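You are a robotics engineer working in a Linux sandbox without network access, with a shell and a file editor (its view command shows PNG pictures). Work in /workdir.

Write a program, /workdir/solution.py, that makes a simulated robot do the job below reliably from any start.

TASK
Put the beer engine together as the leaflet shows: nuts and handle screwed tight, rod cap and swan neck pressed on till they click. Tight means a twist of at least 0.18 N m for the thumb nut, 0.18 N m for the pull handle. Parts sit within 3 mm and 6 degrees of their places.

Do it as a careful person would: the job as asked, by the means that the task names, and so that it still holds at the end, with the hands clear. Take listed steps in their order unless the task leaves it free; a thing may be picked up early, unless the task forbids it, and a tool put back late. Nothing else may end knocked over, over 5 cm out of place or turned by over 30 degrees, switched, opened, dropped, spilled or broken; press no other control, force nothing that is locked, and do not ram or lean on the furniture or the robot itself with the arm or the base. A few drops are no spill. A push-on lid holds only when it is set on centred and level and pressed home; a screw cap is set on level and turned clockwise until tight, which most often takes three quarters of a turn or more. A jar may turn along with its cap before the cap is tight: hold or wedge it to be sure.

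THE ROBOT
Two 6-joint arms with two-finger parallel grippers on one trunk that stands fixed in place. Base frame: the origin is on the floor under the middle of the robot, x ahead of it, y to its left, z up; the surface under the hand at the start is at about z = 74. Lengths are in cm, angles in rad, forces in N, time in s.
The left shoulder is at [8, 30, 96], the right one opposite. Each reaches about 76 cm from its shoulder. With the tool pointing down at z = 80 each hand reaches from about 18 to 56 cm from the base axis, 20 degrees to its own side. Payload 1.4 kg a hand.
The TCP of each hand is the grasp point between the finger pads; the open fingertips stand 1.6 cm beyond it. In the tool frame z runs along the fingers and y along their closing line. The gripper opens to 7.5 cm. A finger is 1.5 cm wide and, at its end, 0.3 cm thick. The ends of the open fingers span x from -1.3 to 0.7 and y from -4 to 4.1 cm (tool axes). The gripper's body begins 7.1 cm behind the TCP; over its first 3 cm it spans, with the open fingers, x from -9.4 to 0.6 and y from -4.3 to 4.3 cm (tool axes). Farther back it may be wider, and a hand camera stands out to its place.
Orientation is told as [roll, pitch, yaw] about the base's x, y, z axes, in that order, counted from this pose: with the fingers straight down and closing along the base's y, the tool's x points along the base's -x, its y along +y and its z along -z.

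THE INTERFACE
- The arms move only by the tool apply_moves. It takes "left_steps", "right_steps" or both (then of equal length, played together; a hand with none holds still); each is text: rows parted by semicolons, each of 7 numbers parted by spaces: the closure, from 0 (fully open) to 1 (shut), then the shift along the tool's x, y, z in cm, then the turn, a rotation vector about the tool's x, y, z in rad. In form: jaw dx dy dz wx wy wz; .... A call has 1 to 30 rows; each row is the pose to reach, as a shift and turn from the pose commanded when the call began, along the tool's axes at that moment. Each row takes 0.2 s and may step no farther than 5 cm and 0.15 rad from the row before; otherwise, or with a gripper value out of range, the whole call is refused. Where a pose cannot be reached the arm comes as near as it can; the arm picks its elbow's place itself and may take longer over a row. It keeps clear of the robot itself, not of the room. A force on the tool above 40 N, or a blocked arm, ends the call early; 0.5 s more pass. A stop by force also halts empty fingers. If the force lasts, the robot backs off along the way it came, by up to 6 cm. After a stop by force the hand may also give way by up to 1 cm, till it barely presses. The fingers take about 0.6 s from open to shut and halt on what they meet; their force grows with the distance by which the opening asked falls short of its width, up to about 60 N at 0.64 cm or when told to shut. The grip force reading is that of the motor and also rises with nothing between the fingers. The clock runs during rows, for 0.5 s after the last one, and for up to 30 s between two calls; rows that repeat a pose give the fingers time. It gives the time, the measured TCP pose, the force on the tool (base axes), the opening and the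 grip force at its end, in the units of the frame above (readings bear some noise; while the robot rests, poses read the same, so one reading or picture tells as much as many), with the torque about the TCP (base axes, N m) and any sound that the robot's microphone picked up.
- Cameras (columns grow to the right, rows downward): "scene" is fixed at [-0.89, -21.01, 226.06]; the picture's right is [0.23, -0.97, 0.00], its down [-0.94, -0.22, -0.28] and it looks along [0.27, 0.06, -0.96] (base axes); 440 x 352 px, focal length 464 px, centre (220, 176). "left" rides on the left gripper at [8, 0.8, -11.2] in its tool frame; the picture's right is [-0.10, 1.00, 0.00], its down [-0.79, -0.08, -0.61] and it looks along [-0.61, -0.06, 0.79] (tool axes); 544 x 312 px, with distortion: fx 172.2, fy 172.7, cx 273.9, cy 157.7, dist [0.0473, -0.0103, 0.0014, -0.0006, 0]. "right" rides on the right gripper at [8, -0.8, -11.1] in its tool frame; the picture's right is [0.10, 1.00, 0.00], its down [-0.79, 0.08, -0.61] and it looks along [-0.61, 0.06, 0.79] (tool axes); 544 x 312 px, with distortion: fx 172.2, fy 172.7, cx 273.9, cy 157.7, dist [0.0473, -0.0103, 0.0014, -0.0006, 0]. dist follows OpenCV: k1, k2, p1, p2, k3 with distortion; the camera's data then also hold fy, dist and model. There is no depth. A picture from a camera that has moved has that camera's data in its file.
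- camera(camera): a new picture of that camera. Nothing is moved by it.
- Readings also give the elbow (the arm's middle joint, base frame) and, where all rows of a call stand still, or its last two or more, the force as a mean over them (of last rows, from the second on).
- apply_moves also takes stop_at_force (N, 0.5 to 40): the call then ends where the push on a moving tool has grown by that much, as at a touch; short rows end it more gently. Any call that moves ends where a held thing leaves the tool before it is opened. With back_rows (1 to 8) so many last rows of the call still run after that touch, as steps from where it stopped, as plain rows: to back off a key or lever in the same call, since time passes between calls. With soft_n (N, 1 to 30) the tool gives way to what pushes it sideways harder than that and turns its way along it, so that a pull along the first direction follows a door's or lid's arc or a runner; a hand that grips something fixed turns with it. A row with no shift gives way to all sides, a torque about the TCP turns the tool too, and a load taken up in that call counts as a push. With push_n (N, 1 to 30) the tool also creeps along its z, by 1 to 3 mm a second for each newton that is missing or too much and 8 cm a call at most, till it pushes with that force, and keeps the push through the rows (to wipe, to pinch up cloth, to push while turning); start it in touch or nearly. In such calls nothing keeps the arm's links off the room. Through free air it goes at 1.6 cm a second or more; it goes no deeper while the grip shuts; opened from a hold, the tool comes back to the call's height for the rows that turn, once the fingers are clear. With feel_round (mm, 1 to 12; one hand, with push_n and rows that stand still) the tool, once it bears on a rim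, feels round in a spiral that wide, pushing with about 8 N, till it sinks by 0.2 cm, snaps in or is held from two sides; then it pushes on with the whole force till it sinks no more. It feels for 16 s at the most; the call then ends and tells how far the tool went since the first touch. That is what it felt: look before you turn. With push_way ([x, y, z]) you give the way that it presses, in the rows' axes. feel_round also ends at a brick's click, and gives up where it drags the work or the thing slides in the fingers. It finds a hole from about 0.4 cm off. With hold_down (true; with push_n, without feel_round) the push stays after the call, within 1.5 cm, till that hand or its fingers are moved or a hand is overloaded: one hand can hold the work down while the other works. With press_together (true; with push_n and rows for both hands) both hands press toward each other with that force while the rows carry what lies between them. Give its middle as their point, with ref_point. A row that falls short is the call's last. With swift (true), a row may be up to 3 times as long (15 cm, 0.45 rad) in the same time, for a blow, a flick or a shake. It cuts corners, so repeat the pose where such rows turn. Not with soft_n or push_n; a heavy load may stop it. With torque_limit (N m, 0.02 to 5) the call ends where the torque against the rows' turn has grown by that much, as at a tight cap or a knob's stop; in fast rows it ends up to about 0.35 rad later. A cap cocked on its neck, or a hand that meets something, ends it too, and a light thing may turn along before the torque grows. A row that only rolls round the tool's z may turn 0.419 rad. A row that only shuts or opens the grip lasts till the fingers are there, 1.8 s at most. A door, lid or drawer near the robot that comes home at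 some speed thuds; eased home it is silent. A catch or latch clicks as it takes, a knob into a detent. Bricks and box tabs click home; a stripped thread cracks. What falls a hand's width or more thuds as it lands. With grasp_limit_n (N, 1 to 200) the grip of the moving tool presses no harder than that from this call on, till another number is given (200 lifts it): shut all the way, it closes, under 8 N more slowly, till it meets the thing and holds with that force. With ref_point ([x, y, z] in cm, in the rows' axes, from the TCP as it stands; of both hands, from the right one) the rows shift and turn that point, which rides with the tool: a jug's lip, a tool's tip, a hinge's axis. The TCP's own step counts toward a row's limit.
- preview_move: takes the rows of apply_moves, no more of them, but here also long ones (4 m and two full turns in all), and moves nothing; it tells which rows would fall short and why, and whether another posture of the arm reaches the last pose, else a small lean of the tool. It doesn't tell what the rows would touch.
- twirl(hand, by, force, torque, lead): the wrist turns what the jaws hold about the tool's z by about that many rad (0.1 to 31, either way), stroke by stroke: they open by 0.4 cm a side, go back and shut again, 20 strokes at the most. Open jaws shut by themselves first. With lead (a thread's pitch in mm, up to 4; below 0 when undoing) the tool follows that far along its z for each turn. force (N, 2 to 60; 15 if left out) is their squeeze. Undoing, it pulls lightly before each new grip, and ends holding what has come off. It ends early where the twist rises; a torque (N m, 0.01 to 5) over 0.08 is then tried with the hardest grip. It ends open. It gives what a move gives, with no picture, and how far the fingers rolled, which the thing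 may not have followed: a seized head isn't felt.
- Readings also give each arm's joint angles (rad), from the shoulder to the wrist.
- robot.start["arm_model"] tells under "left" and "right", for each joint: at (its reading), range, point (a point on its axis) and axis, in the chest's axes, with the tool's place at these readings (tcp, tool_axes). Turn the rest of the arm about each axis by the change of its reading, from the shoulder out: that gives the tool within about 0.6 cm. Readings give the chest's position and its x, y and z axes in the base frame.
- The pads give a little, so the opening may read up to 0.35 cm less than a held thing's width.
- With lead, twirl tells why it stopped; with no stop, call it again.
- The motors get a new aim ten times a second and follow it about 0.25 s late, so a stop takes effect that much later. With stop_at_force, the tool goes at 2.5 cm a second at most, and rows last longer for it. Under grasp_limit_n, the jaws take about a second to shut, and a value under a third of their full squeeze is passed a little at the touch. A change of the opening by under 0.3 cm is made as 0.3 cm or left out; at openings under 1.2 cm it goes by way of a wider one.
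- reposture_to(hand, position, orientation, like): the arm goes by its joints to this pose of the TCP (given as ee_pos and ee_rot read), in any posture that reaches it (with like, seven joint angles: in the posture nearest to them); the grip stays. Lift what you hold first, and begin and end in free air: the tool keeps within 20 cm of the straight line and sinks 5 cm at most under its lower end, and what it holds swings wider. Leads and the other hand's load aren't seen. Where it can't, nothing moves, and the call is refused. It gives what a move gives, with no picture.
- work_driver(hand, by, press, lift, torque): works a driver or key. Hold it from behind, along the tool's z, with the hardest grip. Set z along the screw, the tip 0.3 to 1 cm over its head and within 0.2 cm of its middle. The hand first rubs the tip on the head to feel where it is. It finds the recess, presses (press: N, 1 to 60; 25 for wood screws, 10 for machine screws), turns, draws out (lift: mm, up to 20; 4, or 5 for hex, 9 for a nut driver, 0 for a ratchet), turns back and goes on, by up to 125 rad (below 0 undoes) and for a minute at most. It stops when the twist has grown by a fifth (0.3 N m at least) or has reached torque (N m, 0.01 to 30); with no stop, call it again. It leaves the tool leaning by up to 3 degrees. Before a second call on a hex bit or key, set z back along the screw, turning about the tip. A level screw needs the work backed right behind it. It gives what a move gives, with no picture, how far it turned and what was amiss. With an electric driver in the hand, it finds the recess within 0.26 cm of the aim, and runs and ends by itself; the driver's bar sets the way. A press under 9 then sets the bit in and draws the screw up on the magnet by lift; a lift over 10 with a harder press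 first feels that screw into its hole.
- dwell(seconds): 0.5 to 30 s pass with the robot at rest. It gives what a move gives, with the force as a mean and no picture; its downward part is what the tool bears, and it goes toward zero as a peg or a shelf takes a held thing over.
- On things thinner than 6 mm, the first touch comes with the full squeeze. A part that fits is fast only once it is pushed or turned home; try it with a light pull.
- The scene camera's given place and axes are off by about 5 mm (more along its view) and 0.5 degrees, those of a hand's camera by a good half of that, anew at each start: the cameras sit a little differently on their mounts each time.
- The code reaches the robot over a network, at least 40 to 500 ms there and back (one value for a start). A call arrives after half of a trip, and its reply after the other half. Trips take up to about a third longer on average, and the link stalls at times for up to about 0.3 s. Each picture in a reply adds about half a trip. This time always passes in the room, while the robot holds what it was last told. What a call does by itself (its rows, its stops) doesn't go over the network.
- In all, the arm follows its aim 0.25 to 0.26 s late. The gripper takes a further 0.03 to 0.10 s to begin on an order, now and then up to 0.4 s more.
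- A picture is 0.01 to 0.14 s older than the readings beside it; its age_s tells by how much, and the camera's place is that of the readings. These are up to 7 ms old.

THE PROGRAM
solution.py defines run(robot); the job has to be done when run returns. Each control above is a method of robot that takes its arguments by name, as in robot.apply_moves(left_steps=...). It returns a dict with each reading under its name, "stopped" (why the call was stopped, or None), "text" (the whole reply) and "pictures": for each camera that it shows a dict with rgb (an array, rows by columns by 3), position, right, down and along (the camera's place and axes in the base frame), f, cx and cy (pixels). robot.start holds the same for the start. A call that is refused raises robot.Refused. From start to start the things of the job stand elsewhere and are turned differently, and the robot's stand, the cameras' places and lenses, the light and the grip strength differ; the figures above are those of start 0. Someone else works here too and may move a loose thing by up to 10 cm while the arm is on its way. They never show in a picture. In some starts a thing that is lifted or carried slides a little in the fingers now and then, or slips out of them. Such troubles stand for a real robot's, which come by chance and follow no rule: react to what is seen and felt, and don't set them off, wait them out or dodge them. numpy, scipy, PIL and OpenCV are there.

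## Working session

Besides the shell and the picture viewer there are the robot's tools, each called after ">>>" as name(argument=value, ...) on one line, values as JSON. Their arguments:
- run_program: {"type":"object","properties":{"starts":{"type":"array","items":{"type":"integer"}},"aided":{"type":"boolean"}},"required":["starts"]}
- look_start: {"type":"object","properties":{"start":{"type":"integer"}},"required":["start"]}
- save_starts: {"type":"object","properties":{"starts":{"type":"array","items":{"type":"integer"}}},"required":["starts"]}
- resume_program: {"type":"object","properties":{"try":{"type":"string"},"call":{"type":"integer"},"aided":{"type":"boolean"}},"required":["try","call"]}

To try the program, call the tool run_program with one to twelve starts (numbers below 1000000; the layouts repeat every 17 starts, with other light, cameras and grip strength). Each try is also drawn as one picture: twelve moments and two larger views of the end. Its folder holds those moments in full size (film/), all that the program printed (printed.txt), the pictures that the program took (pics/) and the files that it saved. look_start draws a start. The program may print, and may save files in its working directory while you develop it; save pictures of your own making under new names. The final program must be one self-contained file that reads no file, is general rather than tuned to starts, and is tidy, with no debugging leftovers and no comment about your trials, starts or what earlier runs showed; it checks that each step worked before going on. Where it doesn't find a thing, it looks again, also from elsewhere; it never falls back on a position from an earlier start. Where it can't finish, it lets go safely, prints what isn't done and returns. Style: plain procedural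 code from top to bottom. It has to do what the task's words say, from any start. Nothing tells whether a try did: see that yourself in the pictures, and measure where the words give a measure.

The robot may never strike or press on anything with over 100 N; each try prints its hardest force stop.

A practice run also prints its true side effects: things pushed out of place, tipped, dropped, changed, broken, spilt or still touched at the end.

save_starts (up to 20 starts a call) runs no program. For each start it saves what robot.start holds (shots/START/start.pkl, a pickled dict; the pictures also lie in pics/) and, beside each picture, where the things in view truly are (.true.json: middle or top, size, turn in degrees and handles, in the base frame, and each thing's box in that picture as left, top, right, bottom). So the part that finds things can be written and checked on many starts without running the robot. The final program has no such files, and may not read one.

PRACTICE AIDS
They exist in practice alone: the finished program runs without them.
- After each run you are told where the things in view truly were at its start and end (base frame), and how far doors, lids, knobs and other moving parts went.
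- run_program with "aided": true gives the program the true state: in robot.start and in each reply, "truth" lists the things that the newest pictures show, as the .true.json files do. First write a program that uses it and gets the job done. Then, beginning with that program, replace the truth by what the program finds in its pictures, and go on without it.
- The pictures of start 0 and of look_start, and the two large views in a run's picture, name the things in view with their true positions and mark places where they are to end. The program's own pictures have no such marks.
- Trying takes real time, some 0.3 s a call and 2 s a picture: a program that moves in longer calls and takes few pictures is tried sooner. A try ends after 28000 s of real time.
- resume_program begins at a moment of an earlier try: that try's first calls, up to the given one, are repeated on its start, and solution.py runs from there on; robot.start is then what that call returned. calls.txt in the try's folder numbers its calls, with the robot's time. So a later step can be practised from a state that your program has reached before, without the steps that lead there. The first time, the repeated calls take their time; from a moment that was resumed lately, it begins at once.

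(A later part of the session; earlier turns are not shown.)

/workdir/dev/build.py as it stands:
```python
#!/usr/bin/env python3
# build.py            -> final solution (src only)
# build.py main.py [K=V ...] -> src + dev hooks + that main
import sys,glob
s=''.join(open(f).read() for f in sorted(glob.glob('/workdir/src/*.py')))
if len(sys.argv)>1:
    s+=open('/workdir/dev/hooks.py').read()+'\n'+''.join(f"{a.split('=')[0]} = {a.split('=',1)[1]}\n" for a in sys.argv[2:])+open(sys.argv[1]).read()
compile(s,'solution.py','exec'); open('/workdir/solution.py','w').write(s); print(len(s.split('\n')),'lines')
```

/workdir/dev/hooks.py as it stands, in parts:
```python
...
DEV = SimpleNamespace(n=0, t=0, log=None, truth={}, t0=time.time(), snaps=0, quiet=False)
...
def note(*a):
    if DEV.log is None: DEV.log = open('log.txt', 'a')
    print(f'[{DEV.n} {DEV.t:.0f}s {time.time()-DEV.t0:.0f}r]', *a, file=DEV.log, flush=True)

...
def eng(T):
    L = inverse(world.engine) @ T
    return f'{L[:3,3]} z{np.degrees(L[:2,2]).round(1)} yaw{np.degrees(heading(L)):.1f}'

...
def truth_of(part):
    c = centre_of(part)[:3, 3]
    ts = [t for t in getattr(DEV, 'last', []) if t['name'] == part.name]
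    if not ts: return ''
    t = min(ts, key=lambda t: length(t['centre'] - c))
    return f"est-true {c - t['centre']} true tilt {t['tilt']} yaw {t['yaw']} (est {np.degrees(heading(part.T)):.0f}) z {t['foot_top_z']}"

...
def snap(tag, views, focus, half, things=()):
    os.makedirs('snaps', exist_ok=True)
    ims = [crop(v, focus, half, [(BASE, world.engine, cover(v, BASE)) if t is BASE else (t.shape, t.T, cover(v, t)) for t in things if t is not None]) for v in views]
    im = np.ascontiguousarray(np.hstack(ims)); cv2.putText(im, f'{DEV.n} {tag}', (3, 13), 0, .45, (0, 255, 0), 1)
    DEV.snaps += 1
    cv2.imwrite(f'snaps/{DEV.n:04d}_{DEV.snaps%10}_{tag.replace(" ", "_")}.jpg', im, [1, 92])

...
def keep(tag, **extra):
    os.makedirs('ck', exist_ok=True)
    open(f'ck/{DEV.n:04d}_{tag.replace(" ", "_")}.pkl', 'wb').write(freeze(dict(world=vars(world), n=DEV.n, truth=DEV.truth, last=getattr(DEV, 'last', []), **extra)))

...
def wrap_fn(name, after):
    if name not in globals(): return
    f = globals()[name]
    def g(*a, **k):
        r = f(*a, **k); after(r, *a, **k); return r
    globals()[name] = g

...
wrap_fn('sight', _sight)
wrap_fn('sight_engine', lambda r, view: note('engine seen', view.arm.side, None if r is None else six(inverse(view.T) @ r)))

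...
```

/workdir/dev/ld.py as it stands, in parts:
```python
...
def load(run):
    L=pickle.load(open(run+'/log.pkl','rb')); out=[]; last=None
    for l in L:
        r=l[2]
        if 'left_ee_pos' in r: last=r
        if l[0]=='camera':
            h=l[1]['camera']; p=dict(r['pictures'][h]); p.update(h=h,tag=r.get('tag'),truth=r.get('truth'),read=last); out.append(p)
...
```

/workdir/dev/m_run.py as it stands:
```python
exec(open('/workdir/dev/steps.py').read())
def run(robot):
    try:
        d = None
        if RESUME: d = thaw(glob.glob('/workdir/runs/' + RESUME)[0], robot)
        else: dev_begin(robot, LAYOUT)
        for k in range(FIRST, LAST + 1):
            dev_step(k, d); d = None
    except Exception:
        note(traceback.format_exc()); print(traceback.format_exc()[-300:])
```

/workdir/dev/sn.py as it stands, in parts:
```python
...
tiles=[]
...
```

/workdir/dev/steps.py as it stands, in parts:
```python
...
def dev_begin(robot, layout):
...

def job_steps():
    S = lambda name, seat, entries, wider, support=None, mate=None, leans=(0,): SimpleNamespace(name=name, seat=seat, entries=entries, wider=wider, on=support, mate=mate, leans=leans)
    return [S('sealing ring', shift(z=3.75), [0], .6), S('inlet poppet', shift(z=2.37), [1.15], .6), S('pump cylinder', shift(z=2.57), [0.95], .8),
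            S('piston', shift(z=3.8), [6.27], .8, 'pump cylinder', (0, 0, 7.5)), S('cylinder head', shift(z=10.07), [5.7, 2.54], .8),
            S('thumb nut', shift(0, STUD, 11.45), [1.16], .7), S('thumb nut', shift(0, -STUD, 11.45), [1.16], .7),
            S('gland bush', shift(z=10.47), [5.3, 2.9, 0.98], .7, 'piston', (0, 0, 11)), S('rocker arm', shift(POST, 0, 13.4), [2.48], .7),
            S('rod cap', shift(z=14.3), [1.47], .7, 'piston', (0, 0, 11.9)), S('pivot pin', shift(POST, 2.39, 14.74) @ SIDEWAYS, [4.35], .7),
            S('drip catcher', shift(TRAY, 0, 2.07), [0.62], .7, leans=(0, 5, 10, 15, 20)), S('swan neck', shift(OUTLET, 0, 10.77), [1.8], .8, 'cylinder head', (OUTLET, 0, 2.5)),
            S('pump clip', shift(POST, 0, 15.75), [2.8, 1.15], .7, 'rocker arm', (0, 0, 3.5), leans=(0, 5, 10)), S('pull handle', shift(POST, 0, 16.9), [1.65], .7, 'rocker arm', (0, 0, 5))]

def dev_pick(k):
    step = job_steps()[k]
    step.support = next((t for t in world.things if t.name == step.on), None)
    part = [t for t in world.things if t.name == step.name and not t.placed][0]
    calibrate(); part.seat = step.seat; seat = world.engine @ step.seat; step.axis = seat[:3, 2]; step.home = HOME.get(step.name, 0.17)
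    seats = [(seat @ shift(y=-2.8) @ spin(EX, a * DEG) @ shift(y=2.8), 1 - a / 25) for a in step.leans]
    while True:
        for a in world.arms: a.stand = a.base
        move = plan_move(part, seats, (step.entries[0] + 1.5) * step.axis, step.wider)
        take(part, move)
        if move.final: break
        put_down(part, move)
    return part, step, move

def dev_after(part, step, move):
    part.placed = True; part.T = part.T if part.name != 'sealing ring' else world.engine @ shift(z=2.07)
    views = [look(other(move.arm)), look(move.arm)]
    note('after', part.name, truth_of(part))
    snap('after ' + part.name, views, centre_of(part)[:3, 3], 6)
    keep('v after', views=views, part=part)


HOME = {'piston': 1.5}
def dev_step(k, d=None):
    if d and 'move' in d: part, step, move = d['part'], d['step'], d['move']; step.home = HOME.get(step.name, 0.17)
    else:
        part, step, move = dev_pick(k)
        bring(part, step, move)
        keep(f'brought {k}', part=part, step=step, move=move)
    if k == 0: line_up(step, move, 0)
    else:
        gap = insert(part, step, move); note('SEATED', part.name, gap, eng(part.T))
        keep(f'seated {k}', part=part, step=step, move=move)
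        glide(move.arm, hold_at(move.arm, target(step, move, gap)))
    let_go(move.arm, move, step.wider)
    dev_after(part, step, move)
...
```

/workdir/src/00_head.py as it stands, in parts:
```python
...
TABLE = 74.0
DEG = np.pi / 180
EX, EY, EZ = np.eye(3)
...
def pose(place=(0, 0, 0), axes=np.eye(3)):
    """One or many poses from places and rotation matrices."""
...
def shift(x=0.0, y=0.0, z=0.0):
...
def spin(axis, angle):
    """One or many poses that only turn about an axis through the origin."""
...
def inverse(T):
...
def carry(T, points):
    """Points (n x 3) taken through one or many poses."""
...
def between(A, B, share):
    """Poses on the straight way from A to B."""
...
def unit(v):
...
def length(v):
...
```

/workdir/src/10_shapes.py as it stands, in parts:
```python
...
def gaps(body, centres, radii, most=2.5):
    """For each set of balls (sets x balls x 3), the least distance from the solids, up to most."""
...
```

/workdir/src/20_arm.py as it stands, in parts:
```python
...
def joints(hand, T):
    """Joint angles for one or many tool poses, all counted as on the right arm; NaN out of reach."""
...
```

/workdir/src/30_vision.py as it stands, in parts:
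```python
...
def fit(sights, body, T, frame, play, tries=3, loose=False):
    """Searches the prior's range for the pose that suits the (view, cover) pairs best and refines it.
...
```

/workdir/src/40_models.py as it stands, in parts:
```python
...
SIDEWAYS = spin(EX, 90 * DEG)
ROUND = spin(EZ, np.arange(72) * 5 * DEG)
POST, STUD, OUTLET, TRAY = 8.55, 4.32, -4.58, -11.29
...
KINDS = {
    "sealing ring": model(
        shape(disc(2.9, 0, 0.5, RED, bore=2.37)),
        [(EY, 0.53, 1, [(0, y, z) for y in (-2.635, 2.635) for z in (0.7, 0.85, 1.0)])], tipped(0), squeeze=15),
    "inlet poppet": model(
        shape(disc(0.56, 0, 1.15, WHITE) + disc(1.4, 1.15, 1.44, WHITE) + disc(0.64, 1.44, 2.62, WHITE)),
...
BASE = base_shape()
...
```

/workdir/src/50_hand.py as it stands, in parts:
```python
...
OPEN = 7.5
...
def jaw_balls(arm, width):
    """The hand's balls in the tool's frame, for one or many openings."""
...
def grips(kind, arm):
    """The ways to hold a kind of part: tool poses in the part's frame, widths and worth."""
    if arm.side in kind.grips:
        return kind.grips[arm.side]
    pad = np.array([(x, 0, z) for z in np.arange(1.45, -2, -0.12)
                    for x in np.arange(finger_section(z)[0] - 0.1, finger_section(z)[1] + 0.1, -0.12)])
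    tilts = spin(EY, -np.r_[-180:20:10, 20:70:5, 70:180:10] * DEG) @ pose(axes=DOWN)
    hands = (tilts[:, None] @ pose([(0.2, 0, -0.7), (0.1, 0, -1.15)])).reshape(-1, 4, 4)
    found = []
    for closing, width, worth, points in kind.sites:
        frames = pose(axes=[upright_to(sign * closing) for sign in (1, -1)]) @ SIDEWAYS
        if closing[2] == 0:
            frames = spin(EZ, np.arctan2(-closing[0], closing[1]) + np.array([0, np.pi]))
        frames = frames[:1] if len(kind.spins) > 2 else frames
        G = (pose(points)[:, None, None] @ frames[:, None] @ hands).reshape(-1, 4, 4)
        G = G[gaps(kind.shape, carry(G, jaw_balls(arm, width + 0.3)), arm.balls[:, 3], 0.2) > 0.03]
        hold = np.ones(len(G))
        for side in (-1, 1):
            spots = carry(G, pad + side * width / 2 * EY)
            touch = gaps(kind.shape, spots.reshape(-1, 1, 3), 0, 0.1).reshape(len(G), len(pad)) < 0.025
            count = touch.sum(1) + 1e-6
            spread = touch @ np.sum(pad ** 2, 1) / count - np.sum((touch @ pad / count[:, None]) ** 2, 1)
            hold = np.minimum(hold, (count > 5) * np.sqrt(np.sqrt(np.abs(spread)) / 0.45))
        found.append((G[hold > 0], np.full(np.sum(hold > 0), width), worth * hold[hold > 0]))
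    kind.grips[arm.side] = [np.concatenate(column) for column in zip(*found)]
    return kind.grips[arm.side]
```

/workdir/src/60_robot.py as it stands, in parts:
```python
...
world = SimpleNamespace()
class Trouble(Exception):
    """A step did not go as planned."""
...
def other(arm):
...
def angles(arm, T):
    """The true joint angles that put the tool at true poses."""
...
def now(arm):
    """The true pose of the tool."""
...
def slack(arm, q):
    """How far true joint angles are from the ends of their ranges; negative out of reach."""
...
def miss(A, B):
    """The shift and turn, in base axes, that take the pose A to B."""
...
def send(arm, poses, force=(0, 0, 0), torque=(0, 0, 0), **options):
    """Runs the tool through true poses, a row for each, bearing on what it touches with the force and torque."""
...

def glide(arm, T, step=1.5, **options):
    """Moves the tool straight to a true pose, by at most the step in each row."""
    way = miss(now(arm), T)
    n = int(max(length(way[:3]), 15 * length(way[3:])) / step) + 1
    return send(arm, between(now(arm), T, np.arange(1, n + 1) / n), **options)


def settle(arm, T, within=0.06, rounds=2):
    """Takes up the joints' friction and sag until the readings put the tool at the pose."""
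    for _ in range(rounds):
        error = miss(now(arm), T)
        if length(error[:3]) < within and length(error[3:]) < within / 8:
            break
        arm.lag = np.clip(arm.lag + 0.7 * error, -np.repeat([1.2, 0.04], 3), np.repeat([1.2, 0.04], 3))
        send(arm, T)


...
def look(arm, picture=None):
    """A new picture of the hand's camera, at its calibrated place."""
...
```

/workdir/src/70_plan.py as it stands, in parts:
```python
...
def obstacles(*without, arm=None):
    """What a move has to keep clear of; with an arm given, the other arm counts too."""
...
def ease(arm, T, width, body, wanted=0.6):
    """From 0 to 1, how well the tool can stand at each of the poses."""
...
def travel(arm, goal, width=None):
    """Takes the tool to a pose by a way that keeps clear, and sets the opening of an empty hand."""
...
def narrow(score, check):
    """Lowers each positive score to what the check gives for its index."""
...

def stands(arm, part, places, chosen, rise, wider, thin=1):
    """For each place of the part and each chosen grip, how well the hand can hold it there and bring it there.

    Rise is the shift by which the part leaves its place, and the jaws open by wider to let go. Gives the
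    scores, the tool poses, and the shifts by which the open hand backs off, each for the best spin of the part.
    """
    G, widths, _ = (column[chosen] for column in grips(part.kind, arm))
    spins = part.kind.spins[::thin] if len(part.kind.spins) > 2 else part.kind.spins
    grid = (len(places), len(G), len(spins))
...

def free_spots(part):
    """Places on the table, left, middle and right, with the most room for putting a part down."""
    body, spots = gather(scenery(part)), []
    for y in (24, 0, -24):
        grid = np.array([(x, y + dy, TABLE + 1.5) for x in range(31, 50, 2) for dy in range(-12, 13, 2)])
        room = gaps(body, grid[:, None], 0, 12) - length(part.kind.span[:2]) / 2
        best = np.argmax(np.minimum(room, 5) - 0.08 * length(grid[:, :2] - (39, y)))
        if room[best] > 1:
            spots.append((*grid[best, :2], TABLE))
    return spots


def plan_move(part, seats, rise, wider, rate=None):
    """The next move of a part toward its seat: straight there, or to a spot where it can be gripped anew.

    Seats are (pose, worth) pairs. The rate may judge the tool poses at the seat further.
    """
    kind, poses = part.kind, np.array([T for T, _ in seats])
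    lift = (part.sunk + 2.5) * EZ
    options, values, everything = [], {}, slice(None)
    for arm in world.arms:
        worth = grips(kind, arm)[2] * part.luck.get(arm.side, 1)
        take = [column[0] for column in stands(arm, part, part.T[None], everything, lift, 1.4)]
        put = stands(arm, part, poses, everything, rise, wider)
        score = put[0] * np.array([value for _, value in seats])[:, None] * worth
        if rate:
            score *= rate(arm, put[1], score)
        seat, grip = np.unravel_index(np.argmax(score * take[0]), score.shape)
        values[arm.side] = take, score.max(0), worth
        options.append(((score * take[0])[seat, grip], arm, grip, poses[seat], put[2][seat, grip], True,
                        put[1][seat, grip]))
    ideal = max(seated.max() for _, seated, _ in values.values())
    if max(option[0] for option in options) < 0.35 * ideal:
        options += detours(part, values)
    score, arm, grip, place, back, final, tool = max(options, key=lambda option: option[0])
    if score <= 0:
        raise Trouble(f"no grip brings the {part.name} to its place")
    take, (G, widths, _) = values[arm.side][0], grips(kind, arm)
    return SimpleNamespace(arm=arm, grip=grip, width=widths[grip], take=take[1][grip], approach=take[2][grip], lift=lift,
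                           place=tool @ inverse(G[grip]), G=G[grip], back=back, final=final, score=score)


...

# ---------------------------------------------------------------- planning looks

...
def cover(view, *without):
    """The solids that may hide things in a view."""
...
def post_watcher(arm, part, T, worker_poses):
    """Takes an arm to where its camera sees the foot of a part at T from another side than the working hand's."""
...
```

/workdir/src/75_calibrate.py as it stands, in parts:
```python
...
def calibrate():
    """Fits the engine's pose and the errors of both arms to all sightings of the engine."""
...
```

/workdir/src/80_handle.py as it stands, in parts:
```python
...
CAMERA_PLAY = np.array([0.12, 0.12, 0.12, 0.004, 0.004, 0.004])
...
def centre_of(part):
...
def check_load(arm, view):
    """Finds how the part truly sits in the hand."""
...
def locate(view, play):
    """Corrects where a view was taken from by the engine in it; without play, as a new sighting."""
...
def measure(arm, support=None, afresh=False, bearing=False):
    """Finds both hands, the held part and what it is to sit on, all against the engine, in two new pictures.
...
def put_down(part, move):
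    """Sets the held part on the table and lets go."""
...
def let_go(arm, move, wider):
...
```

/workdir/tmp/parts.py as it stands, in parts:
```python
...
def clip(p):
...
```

View /workdir/tmp/a.png

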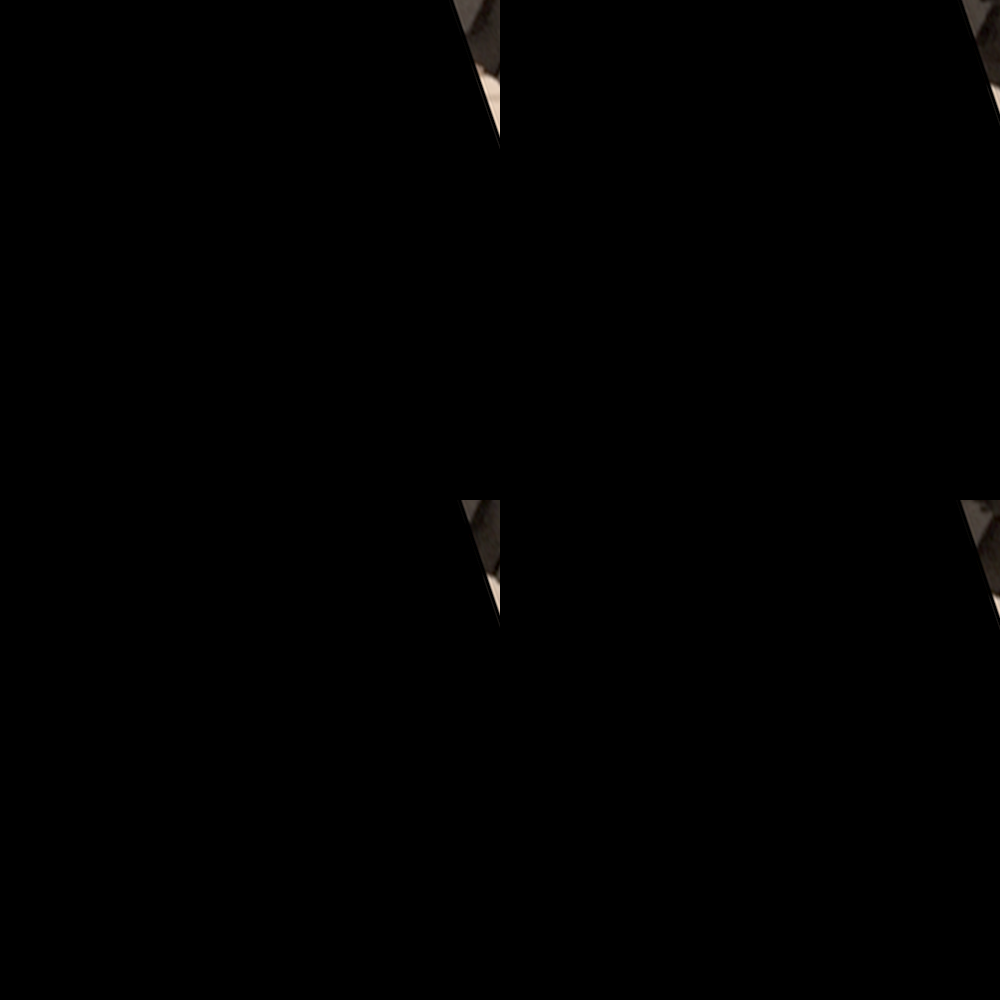

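```bash
cd /workdir; python3 - <<'E'
import re
def sub(path, old, new, count=1):
    s=open(path).read(); assert old in s, (path, old); open(path,'w').write(s.replace(old,new,count))
# grips: tolerance to small errors of the hand's place
sub('src/50_hand.py','''        hold = np.ones(len(G))
        for side in (-1, 1):''','''        errors = pose([(x, 0, z) for x, z in ((-0.2, 0), (0.2, 0), (0, 0.2), (0.2, 0.2), (-0.2, 0.2))])
        fingers = carry(G[:, None] @ errors, jaw_balls(arm, width + 0.3)).reshape(-1, len(arm.balls), 3)
        safe = (gaps(kind.shape, fingers, arm.balls[:, 3], 0.2) > 0.03).reshape(len(G), len(errors))
        worth, hold = worth * 0.7 ** np.sum(~safe, 1), np.ones(len(G))
        for side in (-1, 1):''')
sub('src/50_hand.py','''worth * hold[hold > 0]))''','''(worth * hold)[hold > 0]))''')
s=open('src/70_plan.py').read()
a=s.index('def stands('); b=s.index('def free_spots')
s=s[:a]+'''def stands(arm, part, places, G, widths, rise, wider, thin=1, sweep=1):
    """For each place of the part and each grip, how well the hand can hold it there and bring it there.

    Rise is the shift by which the part leaves its place, the jaws open by wider to let go, and the sweep
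    counts the spins through which the hand should be free to turn it clockwise. Gives the scores, the tool
    poses, and the shifts by which the open hand backs off, each for the best spin of the part.
    """
    spins = part.kind.spins[::thin] if len(part.kind.spins) > 2 else part.kind.spins
    grid = (len(places), len(G), len(spins))
    tools = (places[:, None, None] @ spins @ G[:, None]).reshape(-1, 4, 4)
    place, grip, _ = np.unravel_index(np.arange(len(tools)), grid)
    shut, wide, around = widths[grip], np.minimum(widths[grip] + wider, OPEN), obstacles(part)
    corners = [(0, 0, 1.4), (-9, 4, -7), (-9, -4, -7), arm.mount[:3, 3], (0, 0, -16)]
    score = 1.0 * (carry(tools, corners)[..., 2].min(1) > TABLE)
    narrow(score, lambda i: ease(arm, tools[i], wide[i], around))
    score = np.minimum.accumulate([np.roll(score.reshape(grid), k, 2) for k in range(sweep)]).mean(0).ravel()
    for share in np.linspace(1, 0, int(length(rise) / 1.5) + 1, endpoint=False):
        narrow(score, lambda i: ease(arm, pose(share * rise) @ tools[i], shut[i], around))

    def backing(i, way):
        backed = pose(way[i]) @ tools[i]
        local = carry(inverse(places[place[i]]) @ backed, jaw_balls(arm, wide[i]))
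        return ease(arm, backed, wide[i], around) * (gaps(part.shape, local, arm.balls[:, 3], 0.2) > 0.12)

    backs = np.stack([-3.5 * tools[:, :3, 2], 3.5 * unit(EZ - 0.4 * tools[:, :3, 2])])
    ways = np.stack([score, 0.95 * score])
    for scores, back in zip(ways, backs):
        for share in (1, 0.25, 0.6):
            narrow(scores, lambda i: backing(i, share * back))
    roomy = ways.max(0) * (1 + 0.05 * np.clip(slack(arm, angles(arm, tools)), 0, 1))
    best = roomy.reshape(grid).argmax(2) + grid[2] * np.arange(grid[0] * grid[1]).reshape(grid[:2])
    return roomy[best], tools[best], backs[ways.argmax(0)[best], best]


def seat_stands(arm, part, step, G, widths):
    """Like stands, for each way in which the part may lean as it comes to its seat."""
    seats = world.engine @ step.seat @ step.leans
    score, tools, backs = stands(arm, part, seats, G, widths, (step.entries[0] + 1.5) * way_out(step), step.wider,
                                 sweep=step.sweep)
    return score * (1 - np.arccos(step.leans[:, 2:3, 2]) / (25 * DEG)), tools, backs


def way_out(step):
    return (world.engine @ step.seat)[:3, 2]


'''+s[b:]
a=s.index('def plan_move('); b=s.index('# ---------------------------------------------------------------- planning looks')
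s=s[:a]+'''def table_places(part):
    """The poses in which a part may be put down, and how steady each is."""
    kind, places, steady = part.kind, [], []
    for spot in free_spots(part):
        for number, rest in enumerate(kind.rests):
            upright = len(kind.spins) > 2 and abs(rest[2, 2]) > 0.99
            for yaw in ROUND[::72 if upright else 4]:
                places.append(pose(spot) @ yaw @ pose(-(rest @ pose(kind.middle))[:3, 3] * (1, 1, 0)) @ rest)
                steady.append(0.5 if number else 1)
    if not places:
        raise Trouble(f"no room to put the {part.name} down")
    return np.array(places), np.array(steady)[:, None]


def plan_move(part, step):
    """The next move of a part toward its seat: straight there, or to a spot where it can be gripped anew."""
    lift, options, values = (part.sunk + 2.5) * EZ, [], {}
    for arm in world.arms:
        G, widths, worth = grips(part.kind, arm)
        worth = worth * part.luck.get(arm.side, 1)
        take = [column[0] for column in stands(arm, part, part.T[None], G, widths, lift, 1.4)]
        score, tools, backs = seat_stands(arm, part, step, G, widths)
        values[arm.side] = take, (score * worth).max(0), worth
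        score = score * worth * take[0]
        best = np.unravel_index(score.argmax(), score.shape)
        options.append((score[best], arm, best[1], tools[best], backs[best], True))
    ideal = max(seated.max() for _, seated, _ in values.values())
    if max(option[0] for option in options) < 0.35 * ideal:
        options += detours(part, values)
    score, arm, grip, tool, back, final = max(options, key=lambda option: option[0])
    if score <= 0:
        raise Trouble(f"no grip brings the {part.name} to its place")
    take, (G, widths, _) = values[arm.side][0], grips(part.kind, arm)
    return SimpleNamespace(arm=arm, grip=grip, width=widths[grip], take=take[1][grip], approach=take[2][grip], lift=lift,
                           place=tool @ inverse(G[grip]), G=G[grip], back=back, final=final, score=score)


def detours(part, values):
    """For each arm, the best move to a spot on the table from where one or two more moves reach the seat."""
    (places, steady), tables = table_places(part), []
    for arm in world.arms:
        (take, seated, worth), (G, widths, _) = values[arm.side], grips(part.kind, arm)
        chosen = np.unique([np.argsort(-score)[:90] for score in (take[0] * worth, seated)])
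        chosen = np.union1d(chosen, np.random.default_rng(2).permutation(np.flatnonzero(worth > 0.5))[:60])
        score, tools, backs = stands(arm, part, places, G[chosen], widths[chosen], 2.5 * EZ, 1.2, 3)
        tables.append((arm, chosen, score * steady, tools, backs))
    onward = np.max([(score * values[arm.side][1][chosen]).max(1) for arm, chosen, score, _, _ in tables], 0)
    further = [(score * (score * onward[:, None]).max(0) * values[arm.side][2][chosen]).max(1)
               for arm, chosen, score, _, _ in tables]
    onward, options = np.maximum(onward, 0.4 * np.max(further, 0)), []
    for arm, chosen, score, tools, backs in tables:
        take, _, worth = values[arm.side]
        total = 0.5 * score * onward[:, None] * np.sqrt(take[0] * worth)[chosen]
        best = np.unravel_index(total.argmax(), total.shape)
        options.append((total[best], arm, chosen[best[1]], tools[best], backs[best], False))
    return options


'''+s[b:]
open('src/70_plan.py','w').write(s)
E
cat > src/85_seat.py <<'E'


# ---------------------------------------------------------------- seating parts

def target(step, move, gap):
    """The pose of the part when it is the gap short of its seat, for one or many gaps."""
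    off = np.zeros(3)
    if step.support:
        off = (carry(step.support.T, [step.mate]) - carry(world.engine @ step.support.seat, [step.mate]))[0] * (1, 1, 0)
    return pose(off + np.multiply.outer(gap, way_out(step))) @ move.place


def hold_at(arm, place):
    """The tool pose that puts the held part at a pose."""
    return place @ inverse(arm.load.in_hand)


def gap_of(step, move, T=None):
    """How far a pose of the part is from the seat; without a pose, by the arm's readings."""
    T = now(move.arm) @ move.arm.load.in_hand if T is None else T
    return (T - move.place)[:3, 3] @ way_out(step)


def choose_stand(part, step, move):
    """Picks how the hand will stand at the seat, by how the part truly sits in it."""
    score, tools, backs = seat_stands(move.arm, part, step, inverse(part.in_hand)[None], np.array([move.width]))
    if score.max() <= 0:
        raise Trouble(f"the {part.name} sits badly in the hand")
    move.place, move.back = tools[score.argmax(), 0] @ part.in_hand, backs[score.argmax(), 0]


def bring(part, step, move):
    """Carries the part to before its seat and posts the other hand as a watcher."""
    arm, first = move.arm, step.entries[0]
    check_load(arm, look(arm))
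    arm.stand = arm.base
    choose_stand(part, step, move)
    tools = hold_at(arm, target(step, move, [first, first + 3, 0]))
    post_watcher(other(arm), part, target(step, move, first), tools)
    travel(arm, hold_at(arm, target(step, move, first + 1.5)))
    measure(arm, step.support, afresh=True)


def line_up(step, move, gap, within=0.12, rounds=3):
    """Brings the held part straight before its seat, by what both cameras show.

    It always comes in along the way to the seat, so that the joints' friction acts as it will further on.
    """
    arm = move.arm
    for _ in range(rounds):
        goals = hold_at(arm, target(step, move, gap + np.array([0.4, 0.25, 0.1, 0])))
        send(arm, np.concatenate([straight(now(arm), goals[0], 0.8), goals]))
        learn_lag(arm, goals[-1], 0.6)
        measure(arm, step.support)
        error = miss(arm.load.T, target(step, move, gap))
        if length(np.cross(error[:3], way_out(step))) < within and length(error[3:]) < 0.025:
            return


def advance(step, move, gap, aside=(0, 0, 0), leg=0.8):
    """Moves the held part along its way, leg by leg, until the readings put it at the gap or it is held up."""
    arm = move.arm
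    here = told = gap_of(step, move)
    while here > gap + 0.08:
        further = max(here - leg, min(gap, told - (here - gap)))
        if further > told - 0.1:
            return
        gaps_on = np.linspace(told, further, int((told - further) / 0.16) + 2)[1:]
        send(arm, hold_at(arm, pose(aside) @ target(step, move, gaps_on)))
        here, told = gap_of(step, move), further


def insert(part, step, move):
    """Leads the part past each place where it has to enter, with light touches, and on to where it stops."""
    arm, chance = move.arm, np.random.default_rng(3)
    line_up(step, move, step.entries[0] + 0.3)
    for entry, further in zip(step.entries, step.entries[1:] + [None]):
        aside = np.zeros(3)
        for attempt in range(14):
            advance(step, move, max(entry - 0.6, further + 0.3) if further else -0.15, aside)
            measure(arm, step.support, bearing=True)
            gap = gap_of(step, move, part.T)
            if gap < (entry - 0.25 if further else step.home):
                break
            line_up(step, move, gap + 0.25, rounds=1)
            aside = np.cross(chance.normal(0, min(0.02 * attempt, 0.12), 3), way_out(step))
        else:
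            raise Trouble(f"the {part.name} does not go in")
    return gap


def check_seat(part, step):
    """Finds a part that was let go at its seat with both cameras; gives how far it is off."""
    views = [look(arm) for arm in world.arms]
    for view in views:
        locate(view, CAMERA_PLAY)
    found = fit([(view, cover(view, part)) for view in views], part.shape, part.T, centre_of(part),
                (0.12, 0.12, 0.25, 0.04, 0.04, 0.03), 5, True)
    part.T, found.views = found.T, views
    return found
E
cat > src/88_steps.py <<'E'


# ---------------------------------------------------------------- the leaflet's steps

def new_step(name, seat, entries, home=0.25, finish=None, wider=0.7, on=None, mate=None, leans=(0,), sweep=1):
    """A step puts a part on its seat, a pose in the engine frame, coming in along the seat's z.

    Entries are the distances from the seat at which it has to find a hole or a peg, and it is home when
    it is that near. Where it goes onto another part, the mate is the point of that part which it meets.
    """
    leans = shift(y=-2.8) @ spin(EX, np.array(leans) * DEG) @ shift(y=2.8)
    return SimpleNamespace(name=name, seat=seat, entries=entries, home=home, finish=finish, wider=wider, on=on, mate=mate,
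                           leans=leans, sweep=sweep)


STEPS = [
    new_step("sealing ring", shift(z=3.75), [0], wider=0.6),
    new_step("inlet poppet", shift(z=2.37), [1.15], wider=0.6),
    new_step("pump cylinder", shift(z=2.57), [0.95], wider=0.8),
    new_step("piston", shift(z=3.8), [6.27], 1.5, wider=0.8, on="pump cylinder", mate=(0, 0, 7.5)),
    new_step("cylinder head", shift(z=10.07), [5.7, 2.54], wider=0.8),
    new_step("thumb nut", shift(0, STUD, 11.45), [1.16], 1.3, sweep=16),
    new_step("thumb nut", shift(0, -STUD, 11.45), [1.16], 1.3, sweep=16),
    new_step("gland bush", shift(z=10.47), [5.3, 2.9, 0.98], on="piston", mate=(0, 0, 11)),
    new_step("rocker arm", shift(POST, 0, 13.4), [2.48]),
    new_step("rod cap", shift(z=14.3), [1.47], 1.0, on="piston", mate=(0, 0, 11.9)),
    new_step("pivot pin", shift(POST, 2.39, 14.74) @ SIDEWAYS, [4.35]),
    new_step("drip catcher", shift(TRAY, 0, 2.07), [0.62], leans=(0, 5, 10, 15, 20)),
    new_step("swan neck", shift(OUTLET, 0, 10.77), [1.8], 1.0, wider=0.8, on="cylinder head", mate=(OUTLET, 0, 2.5)),
    new_step("pump clip", shift(POST, 0, 15.75), [2.8, 1.15], on="rocker arm", mate=(0, 0, 3.5), leans=(0, 5, 10)),
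    new_step("pull handle", shift(POST, 0, 16.9), [1.65], 1.8, on="rocker arm", mate=(0, 0, 5), sweep=16),
]
E
python3 - <<'E'
def sub(path, old, new, count=1):
    s=open(path).read(); assert old in s, (path, old); open(path,'w').write(s.replace(old,new,count))
sub('/workdir/src/60_robot.py','''def glide(arm, T, step=1.5, **options):
    """Moves the tool straight to a true pose, by at most the step in each row."""
    way = miss(now(arm), T)
    n = int(max(length(way[:3]), 15 * length(way[3:])) / step) + 1
    return send(arm, between(now(arm), T, np.arange(1, n + 1) / n), **options)
''','''def straight(A, B, step):
    """Poses on the straight way from A to B, at most the step apart."""
    way = miss(A, B)
    n = int(max(length(way[:3]), 15 * length(way[3:])) / step) + 1
    return between(A, B, np.arange(1, n + 1) / n)


def glide(arm, T, step=1.5, **options):
    return send(arm, straight(now(arm), T, step), **options)


def learn_lag(arm, T, gain):
    """Notes by how much the tool came to rest off the pose, to make up for it in the moves that follow."""
    most = np.repeat([1.2, 0.04], 3)
    arm.lag = np.clip(arm.lag + gain * miss(now(arm), T), -most, most)
''')
sub('/workdir/src/60_robot.py','''        arm.lag = np.clip(arm.lag + 0.7 * error, -np.repeat([1.2, 0.04], 3), np.repeat([1.2, 0.04], 3))
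''','''        learn_lag(arm, T, 0.7)
''')
s=open('/workdir/dev/steps.py').read()
s=s[:s.index('def job_steps')]+'''def dev_pick(k):
    step = STEPS[k]
    step.support = next((t for t in world.things if t.name == step.on), None)
    part = [t for t in world.things if t.name == step.name and not t.placed][0]
    calibrate(); part.seat = step.seat
    for kind in KINDS.values(): kind.grips = {}
    while True:
        for a in world.arms: a.stand = a.base
        move = plan_move(part, step)
        take(part, move)
        if move.final: break
        put_down(part, move)
    return part, step, move

def dev_step(k, d=None, stop=None):
    step = STEPS[k]; step.support = next((t for t in world.things if t.name == step.on), None)
    if d and 'move' in d: part, move = d['part'], d['move']
    else:
        part, step, move = dev_pick(k)
        bring(part, step, move)
        keep(f'brought {k}', part=part, move=move)
    if k == 0: line_up(step, move, 0)
    else:
        if d and 'gap' in d: gap = d['gap']
        else:
            gap = insert(part, step, move); note('SEATED', part.name, round(gap, 2), eng(part.T))
            keep(f'seated {k}', part=part, move=move, gap=gap)
        if step.finish: step.finish(part, step, move)
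        else: glide(move.arm, hold_at(move.arm, target(step, move, gap)))
    if move.arm.load: let_go(move.arm, move, step.wider)
    part.placed = True
    if k == 0: part.T = world.engine @ shift(z=2.07)
    check_seat(part, step)
    keep(f'done {k}')
'''
open('/workdir/dev/steps.py','w').write(s)
s=open('/workdir/dev/hooks.py').read()
s+='''
def _seat(r, part, step):
    note('CHECK', part.name, eng(part.T), 'scores', r.scores, truth_of(part))
    snap('check ' + part.name, r.views, centre_of(part)[:3, 3], max(4, .6 * part.kind.span.max()), [part, BASE])
    keep('v check ' + part.name, views=r.views, part=part)
wrap_fn('check_seat', _seat)

_play = play_rows
def play_rows(arm, aims, **o):
    before = arm.aim; r = _play(arm, aims, **o)
    with open('moves.txt', 'a') as f:
        print(DEV.n, int(arm.side == 'right'), int(arm.load is not None), len(aims), *np.r_[joints(arm.side, np.concatenate([before[None], aims])[-2]), joints(arm.side, arm.aim), joints(arm.side, arm.read), arm.force, arm.torque].round(5), file=f)
    return r
'''
open('/workdir/dev/hooks.py','w').write(s)
s=open('/workdir/dev/m_run.py').read()
s=s.replace('dev_begin(robot, LAYOUT)','dev_begin(robot, int(os.getcwd().split("start")[-1]) % 17)')
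open('/workdir/dev/m_run.py','w').write(s)
E
python3 dev/build.py dev/m_run.py RESUME=None FIRST=0 LAST=4
```

```text
1684 lines
```

>>> run_program(starts=[7,1,4], aided=true)

```text
start 7: the program ran to its end; ended at 97 s after 45 calls; force stops 0; side effects: be seal is still touched; picture: runs/018_start7/film.png
truly, at the start (base frame, cm): inlet poppet middle [37.8, 40.2, 75.3], turned -104.0 degrees; sealing ring middle [48.2, -24.5, 77.0], turned -95.0 degrees; pump cylinder middle [35.3, 23.3, 77.7], turned 136.0 degrees; piston middle [45.3, 15.7, 80.0], turned -88.0 degrees; cylinder head middle [32.5, -9.8, 75.3], turned 156.0 degrees; gland bush middle [44.4, 48.8, 75.1], turned 139.0 degrees; rocker arm middle [65.4, -22.9, 76.6], turned -81.0 degrees; pivot pin middle [46.3, -32.3, 76.8], turned -95.0 degrees; drip catcher middle [29.1, 9.4, 75.0], turned -64.0 degrees; pump clip middle [34.9, -53.5, 78.2], turned 164.0 degrees; thumb nut middle [46.4, 3.2, 74.8], turned -93.0 degrees; thumb nut middle [28.3, -24.7, 74.8], turned -75.0 degrees; rod cap middle [42.2, -1.5, 74.9], turned -59.0 degrees; swan neck middle [55.0, 29.9, 82.6], turned -92.0 degrees; pull handle middle [49.0, -38.6, 85.5], turned -95.0 degrees; peg board middle [47.6, -30.9, 75.7], turned -95.0 degrees
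truly, at the end (base frame, cm): inlet poppet middle [37.8, 40.2, 75.3], turned -104.0 degrees; sealing ring middle [48.1, -24.7, 79.2], turned -87.0 degrees; pump cylinder middle [35.3, 23.3, 77.7], turned 136.0 degrees; piston middle [45.3, 15.7, 80.0], turned -88.0 degrees; cylinder head middle [32.5, -9.8, 75.3], turned 156.0 degrees; gland bush middle [44.4, 48.8, 75.1], turned 139.0 degrees; rocker arm middle [65.4, -22.9, 76.6], turned -81.0 degrees; pivot pin middle [46.3, -32.3, 76.8], turned -95.0 degrees; drip catcher middle [29.1, 9.4, 75.0], turned -64.0 degrees; pump clip middle [34.9, -53.5, 78.2], turned 164.0 degrees; thumb nut middle [46.4, 3.2, 74.8], turned -93.0 degrees; thumb nut middle [28.3, -24.7, 74.8], turned -75.0 degrees; rod cap middle [42.2, -1.5, 74.9], turned -59.0 degrees; swan neck middle [55.0, 29.9, 82.6], turned -92.0 degrees; pull handle middle [49.0, -38.6, 85.5], turned -95.0 degrees; peg board middle [47.6, -30.9, 75.7], turned -95.0 degrees
y", line 1408, in bring
    travel(arm, hold_at(arm, target(step, move, first + 1.5)))
    ~~~~~~^^^^^^^^^^^^^^^^^^^^^^^^^^^^^^^^^^^^^^^^^^^^^^^^^^^^
  File "solution.py", line 973, in travel
    raise Trouble(f"no clear way for the {arm.side} arm")
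<run_path>.Trouble: no clear way for the left arm

start 1: the program ran to its end; ended at 33 s after 20 calls; force stops 0; side effects: none; picture: runs/018_start1/film.png
truly, at the start (base frame, cm): inlet poppet middle [40.1, 27.6, 75.3], turned 133.0 degrees; sealing ring middle [59.2, -11.2, 77.0], turned -117.0 degrees; pump cylinder middle [24.4, 30.1, 77.7], turned -57.0 degrees; piston middle [42.6, 40.8, 80.0], turned -73.0 degrees; cylinder head middle [36.4, 8.6, 75.3], turned -78.0 degrees; gland bush middle [21.0, 37.1, 75.1], turned -20.0 degrees; rocker arm middle [29.7, -11.5, 76.6], turned -163.0 degrees; pivot pin middle [54.5, -17.8, 76.8], turned -117.0 degrees; drip catcher middle [34.1, 37.4, 75.0], turned -83.0 degrees; pump clip middle [40.1, -29.4, 78.2], turned 64.0 degrees; thumb nut middle [35.3, 28.5, 74.8], turned -91.0 degrees; thumb nut middle [25.8, 22.9, 74.8], turned 50.0 degrees; rod cap middle [47.6, -1.3, 74.9], turned 45.0 degrees; swan neck middle [49.2, 53.4, 82.6], turned -96.0 degrees; pull handle middle [54.6, -24.6, 85.5], turned -117.0 degrees; peg board middle [56.2, -17.0, 75.7], turned -117.0 degrees
truly, at the end (base frame, cm): inlet poppet middle [40.1, 27.6, 75.3], turned 133.0 degrees; sealing ring middle [59.2, -11.2, 77.0], turned -117.0 degrees; pump cylinder middle [24.4, 30.1, 77.7], turned -57.0 degrees; piston middle [42.6, 40.8, 80.0], turned -73.0 degrees; cylinder head middle [36.4, 8.6, 75.3], turned -78.0 degrees; gland bush middle [21.0, 37.1, 75.1], turned -20.0 degrees; rocker arm middle [29.7, -11.5, 76.6], turned -163.0 degrees; pivot pin middle [54.5, -17.8, 76.8], turned -117.0 degrees; drip catcher middle [34.1, 37.4, 75.0], turned -83.0 degrees; pump clip middle [40.1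, -29.4, 78.2], turned 64.0 degrees; thumb nut middle [35.3, 28.5, 74.8], turned -91.0 degrees; thumb nut middle [25.8, 22.9, 74.8], turned 50.0 degrees; rod cap middle [47.6, -1.3, 74.9], turned 45.0 degrees; swan neck middle [49.2, 53.4, 82.6], turned -96.0 degrees; pull handle middle [54.6, -24.6, 85.5], turned -117.0 degrees; parts block middle [45.6, 56.8, 75.0], turned -96.0 degrees
'swan neck':1.8,'pull handle':1.4}.get(t['name'],0)))
                                                                                                                                      ~~~~~~^^^
  File "solution.py", line 1613, in true_T
    k=KINDS[n]
      ~~~~~^^^
KeyError: 'brass polish tin'

start 4: the program ran to its end; ended at 131 s after 63 calls; force stops 0; side effects: be valve is still touched; picture: runs/018_start4/film.png
truly, at the start (base frame, cm): inlet poppet middle [66.2, 22.6, 75.3], turned -44.0 degrees; sealing ring middle [50.0, -20.0, 77.0], turned -90.0 degrees; pump cylinder middle [28.6, 51.4, 77.7], turned -72.0 degrees; piston middle [38.1, 26.1, 80.0], turned 116.0 degrees; cylinder head middle [32.8, -25.1, 75.3], turned 166.0 degrees; gland bush middle [43.8, 10.1, 75.1], turned 112.0 degrees; rocker arm middle [45.0, -47.7, 76.6], turned 151.0 degrees; pivot pin middle [48.8, -28.0, 76.8], turned -90.0 degrees; drip catcher middle [32.0, 15.9, 75.0], turned -155.0 degrees; pump clip middle [63.1, -27.4, 78.2], turned -146.0 degrees; thumb nut middle [37.5, 2.7, 74.8], turned -31.0 degrees; thumb nut middle [39.4, -6.5, 74.8], turned -7.0 degrees; rod cap middle [46.3, -12.0, 74.9], turned 35.0 degrees; swan neck middle [58.9, 40.4, 82.6], turned -71.0 degrees; pull handle middle [52.0, -34.0, 85.5], turned -90.0 degrees; parts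 block middle [54.2, 42.0, 75.0], turned -71.0 degrees
truly, at the end (base frame, cm): inlet poppet middle [66.2, 22.5, 75.5], turned -42.0 degrees; sealing ring middle [57.0, 2.6, 76.4], turned -111.0 degrees; pump cylinder middle [28.6, 51.4, 77.7], turned -72.0 degrees; piston middle [38.1, 26.1, 80.0], turned 116.0 degrees; cylinder head middle [32.8, -25.1, 75.3], turned 166.0 degrees; gland bush middle [43.8, 10.1, 75.1], turned 112.0 degrees; rocker arm middle [45.0, -47.7, 76.6], turned 151.0 degrees; pivot pin middle [48.8, -28.0, 76.8], turned -90.0 degrees; drip catcher middle [32.0, 15.9, 75.0], turned -155.0 degrees; pump clip middle [63.1, -27.4, 78.2], turned -146.0 degrees; thumb nut middle [37.5, 2.7, 74.8], turned -31.0 degrees; thumb nut middle [39.4, -6.5, 74.8], turned -7.0 degrees; swan neck middle [58.9, 40.4, 82.6], turned -71.0 degrees; pull handle middle [52.0, -34.0, 85.5], turned -90.0 degrees; parts block middle [54.2, 42.0, 75.0], turned -71.0 degrees; leaflet middle [82.0, 39.6, 87.3], turned -84.0 degrees
_step(k, d); d = None
    ~~~~~~~~^^^^^^
  File "<string>", line 44, in dev_step
  File "<string>", line 35, in dev_pick
  File "solution.py", line 1284, in take
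    raise Trouble(f"the hand shut to {arm.width} cm on the {part.name}")
<run_path>.Trouble: the hand shut to 2.27 cm on the inlet poppet
```

```bash
cd /workdir; for r in runs/01[89]* runs/020*; do echo $r; ls -l --time-style=full-iso $r/solution.py $r/log.txt | cut -c30-; tail -1 $r/log.txt | cut -c1-150; done
```

```text
runs/018_start1
4 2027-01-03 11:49:50.034906370 +0000 runs/018_start1/log.txt
2 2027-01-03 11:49:11.714128620 +0000 runs/018_start1/solution.py

runs/018_start4
9 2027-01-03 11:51:28.763978541 +0000 runs/018_start4/log.txt
2 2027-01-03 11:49:13.465496706 +0000 runs/018_start4/solution.py

runs/018_start7
2 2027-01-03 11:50:52.958908670 +0000 runs/018_start7/log.txt
2 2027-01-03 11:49:13.093840368 +0000 runs/018_start7/solution.py

runs/020*ls: cannot access 'runs/020*/solution.py': No such file or directory
ls: cannot access 'runs/020*/log.txt': No such file or directory
tail: cannot open 'runs/020*/log.txt' for reading: No such file or directory
```

```bash
cd /workdir; cat > dev/lg.py <<'E'
#!/usr/bin/env python3
# lg.py run[:start] [from] [to] [all] : compact log
import sys,glob,re
r=sys.argv[1].split(':'); a=int(sys.argv[2]) if len(sys.argv)>2 else 0; b=int(sys.argv[3]) if len(sys.argv)>3 else 1e9; al=len(sys.argv)>4
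for run in sorted(glob.glob(f'/workdir/runs/{int(r[0]):03d}_'+(f'start{r[1]}' if len(r)>1 else '*'))):
  print('==',run.split('/')[-1])
  for l in open(run+'/log.txt'):
    m=re.match(r'\[(\d+) (\d+)s \d+r\] (.*)',l)
    if not m:
        if l.strip() and not l.startswith('  '): print(l.rstrip()[:150])
        continue
    n=int(m[1]); t=m[3]
    if not a<=n<=b or t.startswith('engine seen') and 'None' not in t or t.startswith('Traceback'): continue
    if t.startswith('  .') and not al and not re.search(r'w [\d.]+ +\S',t): continue
    t=re.sub(r' yaw -?[\d.]+ \(est -?\d+\)','',t); t=re.sub(r' x \[[^\]]*\]','',t); t=re.sub(r'\] \[[\d ]+\]',']',t)
    t=re.sub(r' +',' ',t).replace('[ ','[').replace(' ]',']').replace(' 0.',' .').replace('[0.','[.').replace('-0.','-.').replace('est-true','e-t').replace('true tilt','tt').replace('scores','sc')
    t=re.sub(r'^measure [a-z ]+','m ',t); t=re.sub(r'^(sight|load) [a-z ]+score',r'\1',t)
    print(n,t[:230])
E
sed -i 's|^run=glob.glob(f./workdir/runs/{int(sys.argv\[1\]):03d}_\*.)\[0\]|r=sys.argv[1].split(":"); run=glob.glob(f"/workdir/runs/{int(r[0]):03d}_"+(f"start{r[1]}" if len(r)>1 else "*"))[0]|' dev/sn.py; python3 dev/lg.py 18; python3 - <<'E'
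import json,glob,collections
c=collections.defaultdict(list)
for f in glob.glob('/workdir/shots/*/pics/*.true.json'):
    d=json.load(open(f)); d=d['things'] if isinstance(d,dict) else d
    for t in d:
        if t['name'] not in ('sealing ring','inlet poppet','pump cylinder','piston','cylinder head','thumb nut','gland bush','rocker arm','rod cap','pivot pin','drip catcher','swan neck','pump clip','pull handle','peg board','parts block'): c[t['name']].append((f.split('/')[3],t['centre'],t['size'],t['yaw']))
for k,v in c.items(): print(k,len(v),v[:8])
E
python3 dev/sn.py 18:4 50 70
```

```text
== 018_start1
20 engine seen right None
20 engine seen right None
KeyError: 'brass polish tin'
== 018_start4
34 calibrated 16 engine [57.26 2.38 74.] -89.96627539980594 [(array([.55, .32, -.6 , -.6 , -1.52, -1.17]), array([-.49, .42, .09])), (array([-.77, 1.03, -.46, 1.91, .7 , -2.11]), array([.56, -.19, .22]))]
34 PLAN sealing ring left score .44 final True width .53 tilt 50 az -95 G [-.95 -2.63 1.51]
36 sight .55 [118] stand [.06 .44 -.33] e-t [-.03 -.19 .] tt 0 z [76.8, 77.3]
38 sight .49 [101] stand [.07 .41 -.38] e-t [-.03 -.18 .] tt 0 z [76.8, 77.3]
42 load .46 [87] e-t [.01 -.13 .14] tt 1 z [78.8, 79.4]
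43  . r 25 at [7.05 -20.15 14.65] F [-1 0 3] w 7.5 right hand out of reach, approached as far as the arm can: row 15 (row 15: the arm would meet the other arm; short by 1.4 cm and .0 rad)
46 m [-.13 .27 5.24] z[.9 1.] yaw-10.0 sc [.43 .41 .54 .45] e-t [.33 -.09 -.11] tt 1 z [79.3, 79.9] 
49 m [-.12 -.05 3.78] z[-.7 .3] yaw-10.0 sc [.43 .42 .56 .52] e-t [.31 -.1 -.17] tt 2 z [77.8, 78.6] 
52 m [. . 3.83] z[. -.] yaw-10.0 sc [.45 .4 .56 .53] e-t [.36 -.02 -.12] tt 2 z [77.9, 78.6] 
56 CHECK sealing ring [-.02 -.01 2.09] z[-.2 .1] yaw0.0 sc [.54 .48] e-t [.25 -.2 -.06] tt 0 z [76.2, 76.7]
56 PLAN inlet poppet left score .73 final True width 1.28 tilt 35 az -75 G [-.74 . 3.28]
58 sight .48 [78] stand [-.27 -.22 -.05] e-t [.12 .09 .] tt 0 z [74.0, 76.7]
60 sight .47 [83] stand [-.32 -.21 .02] e-t [.14 .09 .] tt 0 z [74.0, 76.7]
<run_path>.Trouble: the hand shut to 2.27 cm on the inlet poppet
== 018_start7
34 calibrated 16 engine [57.13 -1.72 74.] -89.46818088409145 [(array([.66, 1.07, -.76, .83, 1.62, 1.73]), array([-.44, .01, .27])), (array([.25, .25, -.48, -3.87, .22, -2.33]), array([-1.74, .42, .22]))]
34 PLAN sealing ring left score .31 final True width .53 tilt 50 az -40 G [-.95 2.63 1.51]
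36 sight .61 [119] stand [-.24 -.19 -.23] e-t [.1 .08 .] tt 0 z [76.8, 77.3]
38 sight .38 [98] stand [-.22 -.21 -.27] e-t [.1 .09 .] tt 0 z [76.8, 77.3]
43 load .53 [84] e-t [.09 .25 .1] tt 0 z [78.9, 79.5]
44  . r 19 at [14.56 -20.43 24.59] F [-3 -2 0] w 7.5 right hand out of reach, approached as far as the arm can: row 14 (row 14: the arm would meet the other arm; short by 1.0 cm and .052 rad)
<run_path>.Trouble: no clear way for the left arm
4 (720, 1440, 3)
```

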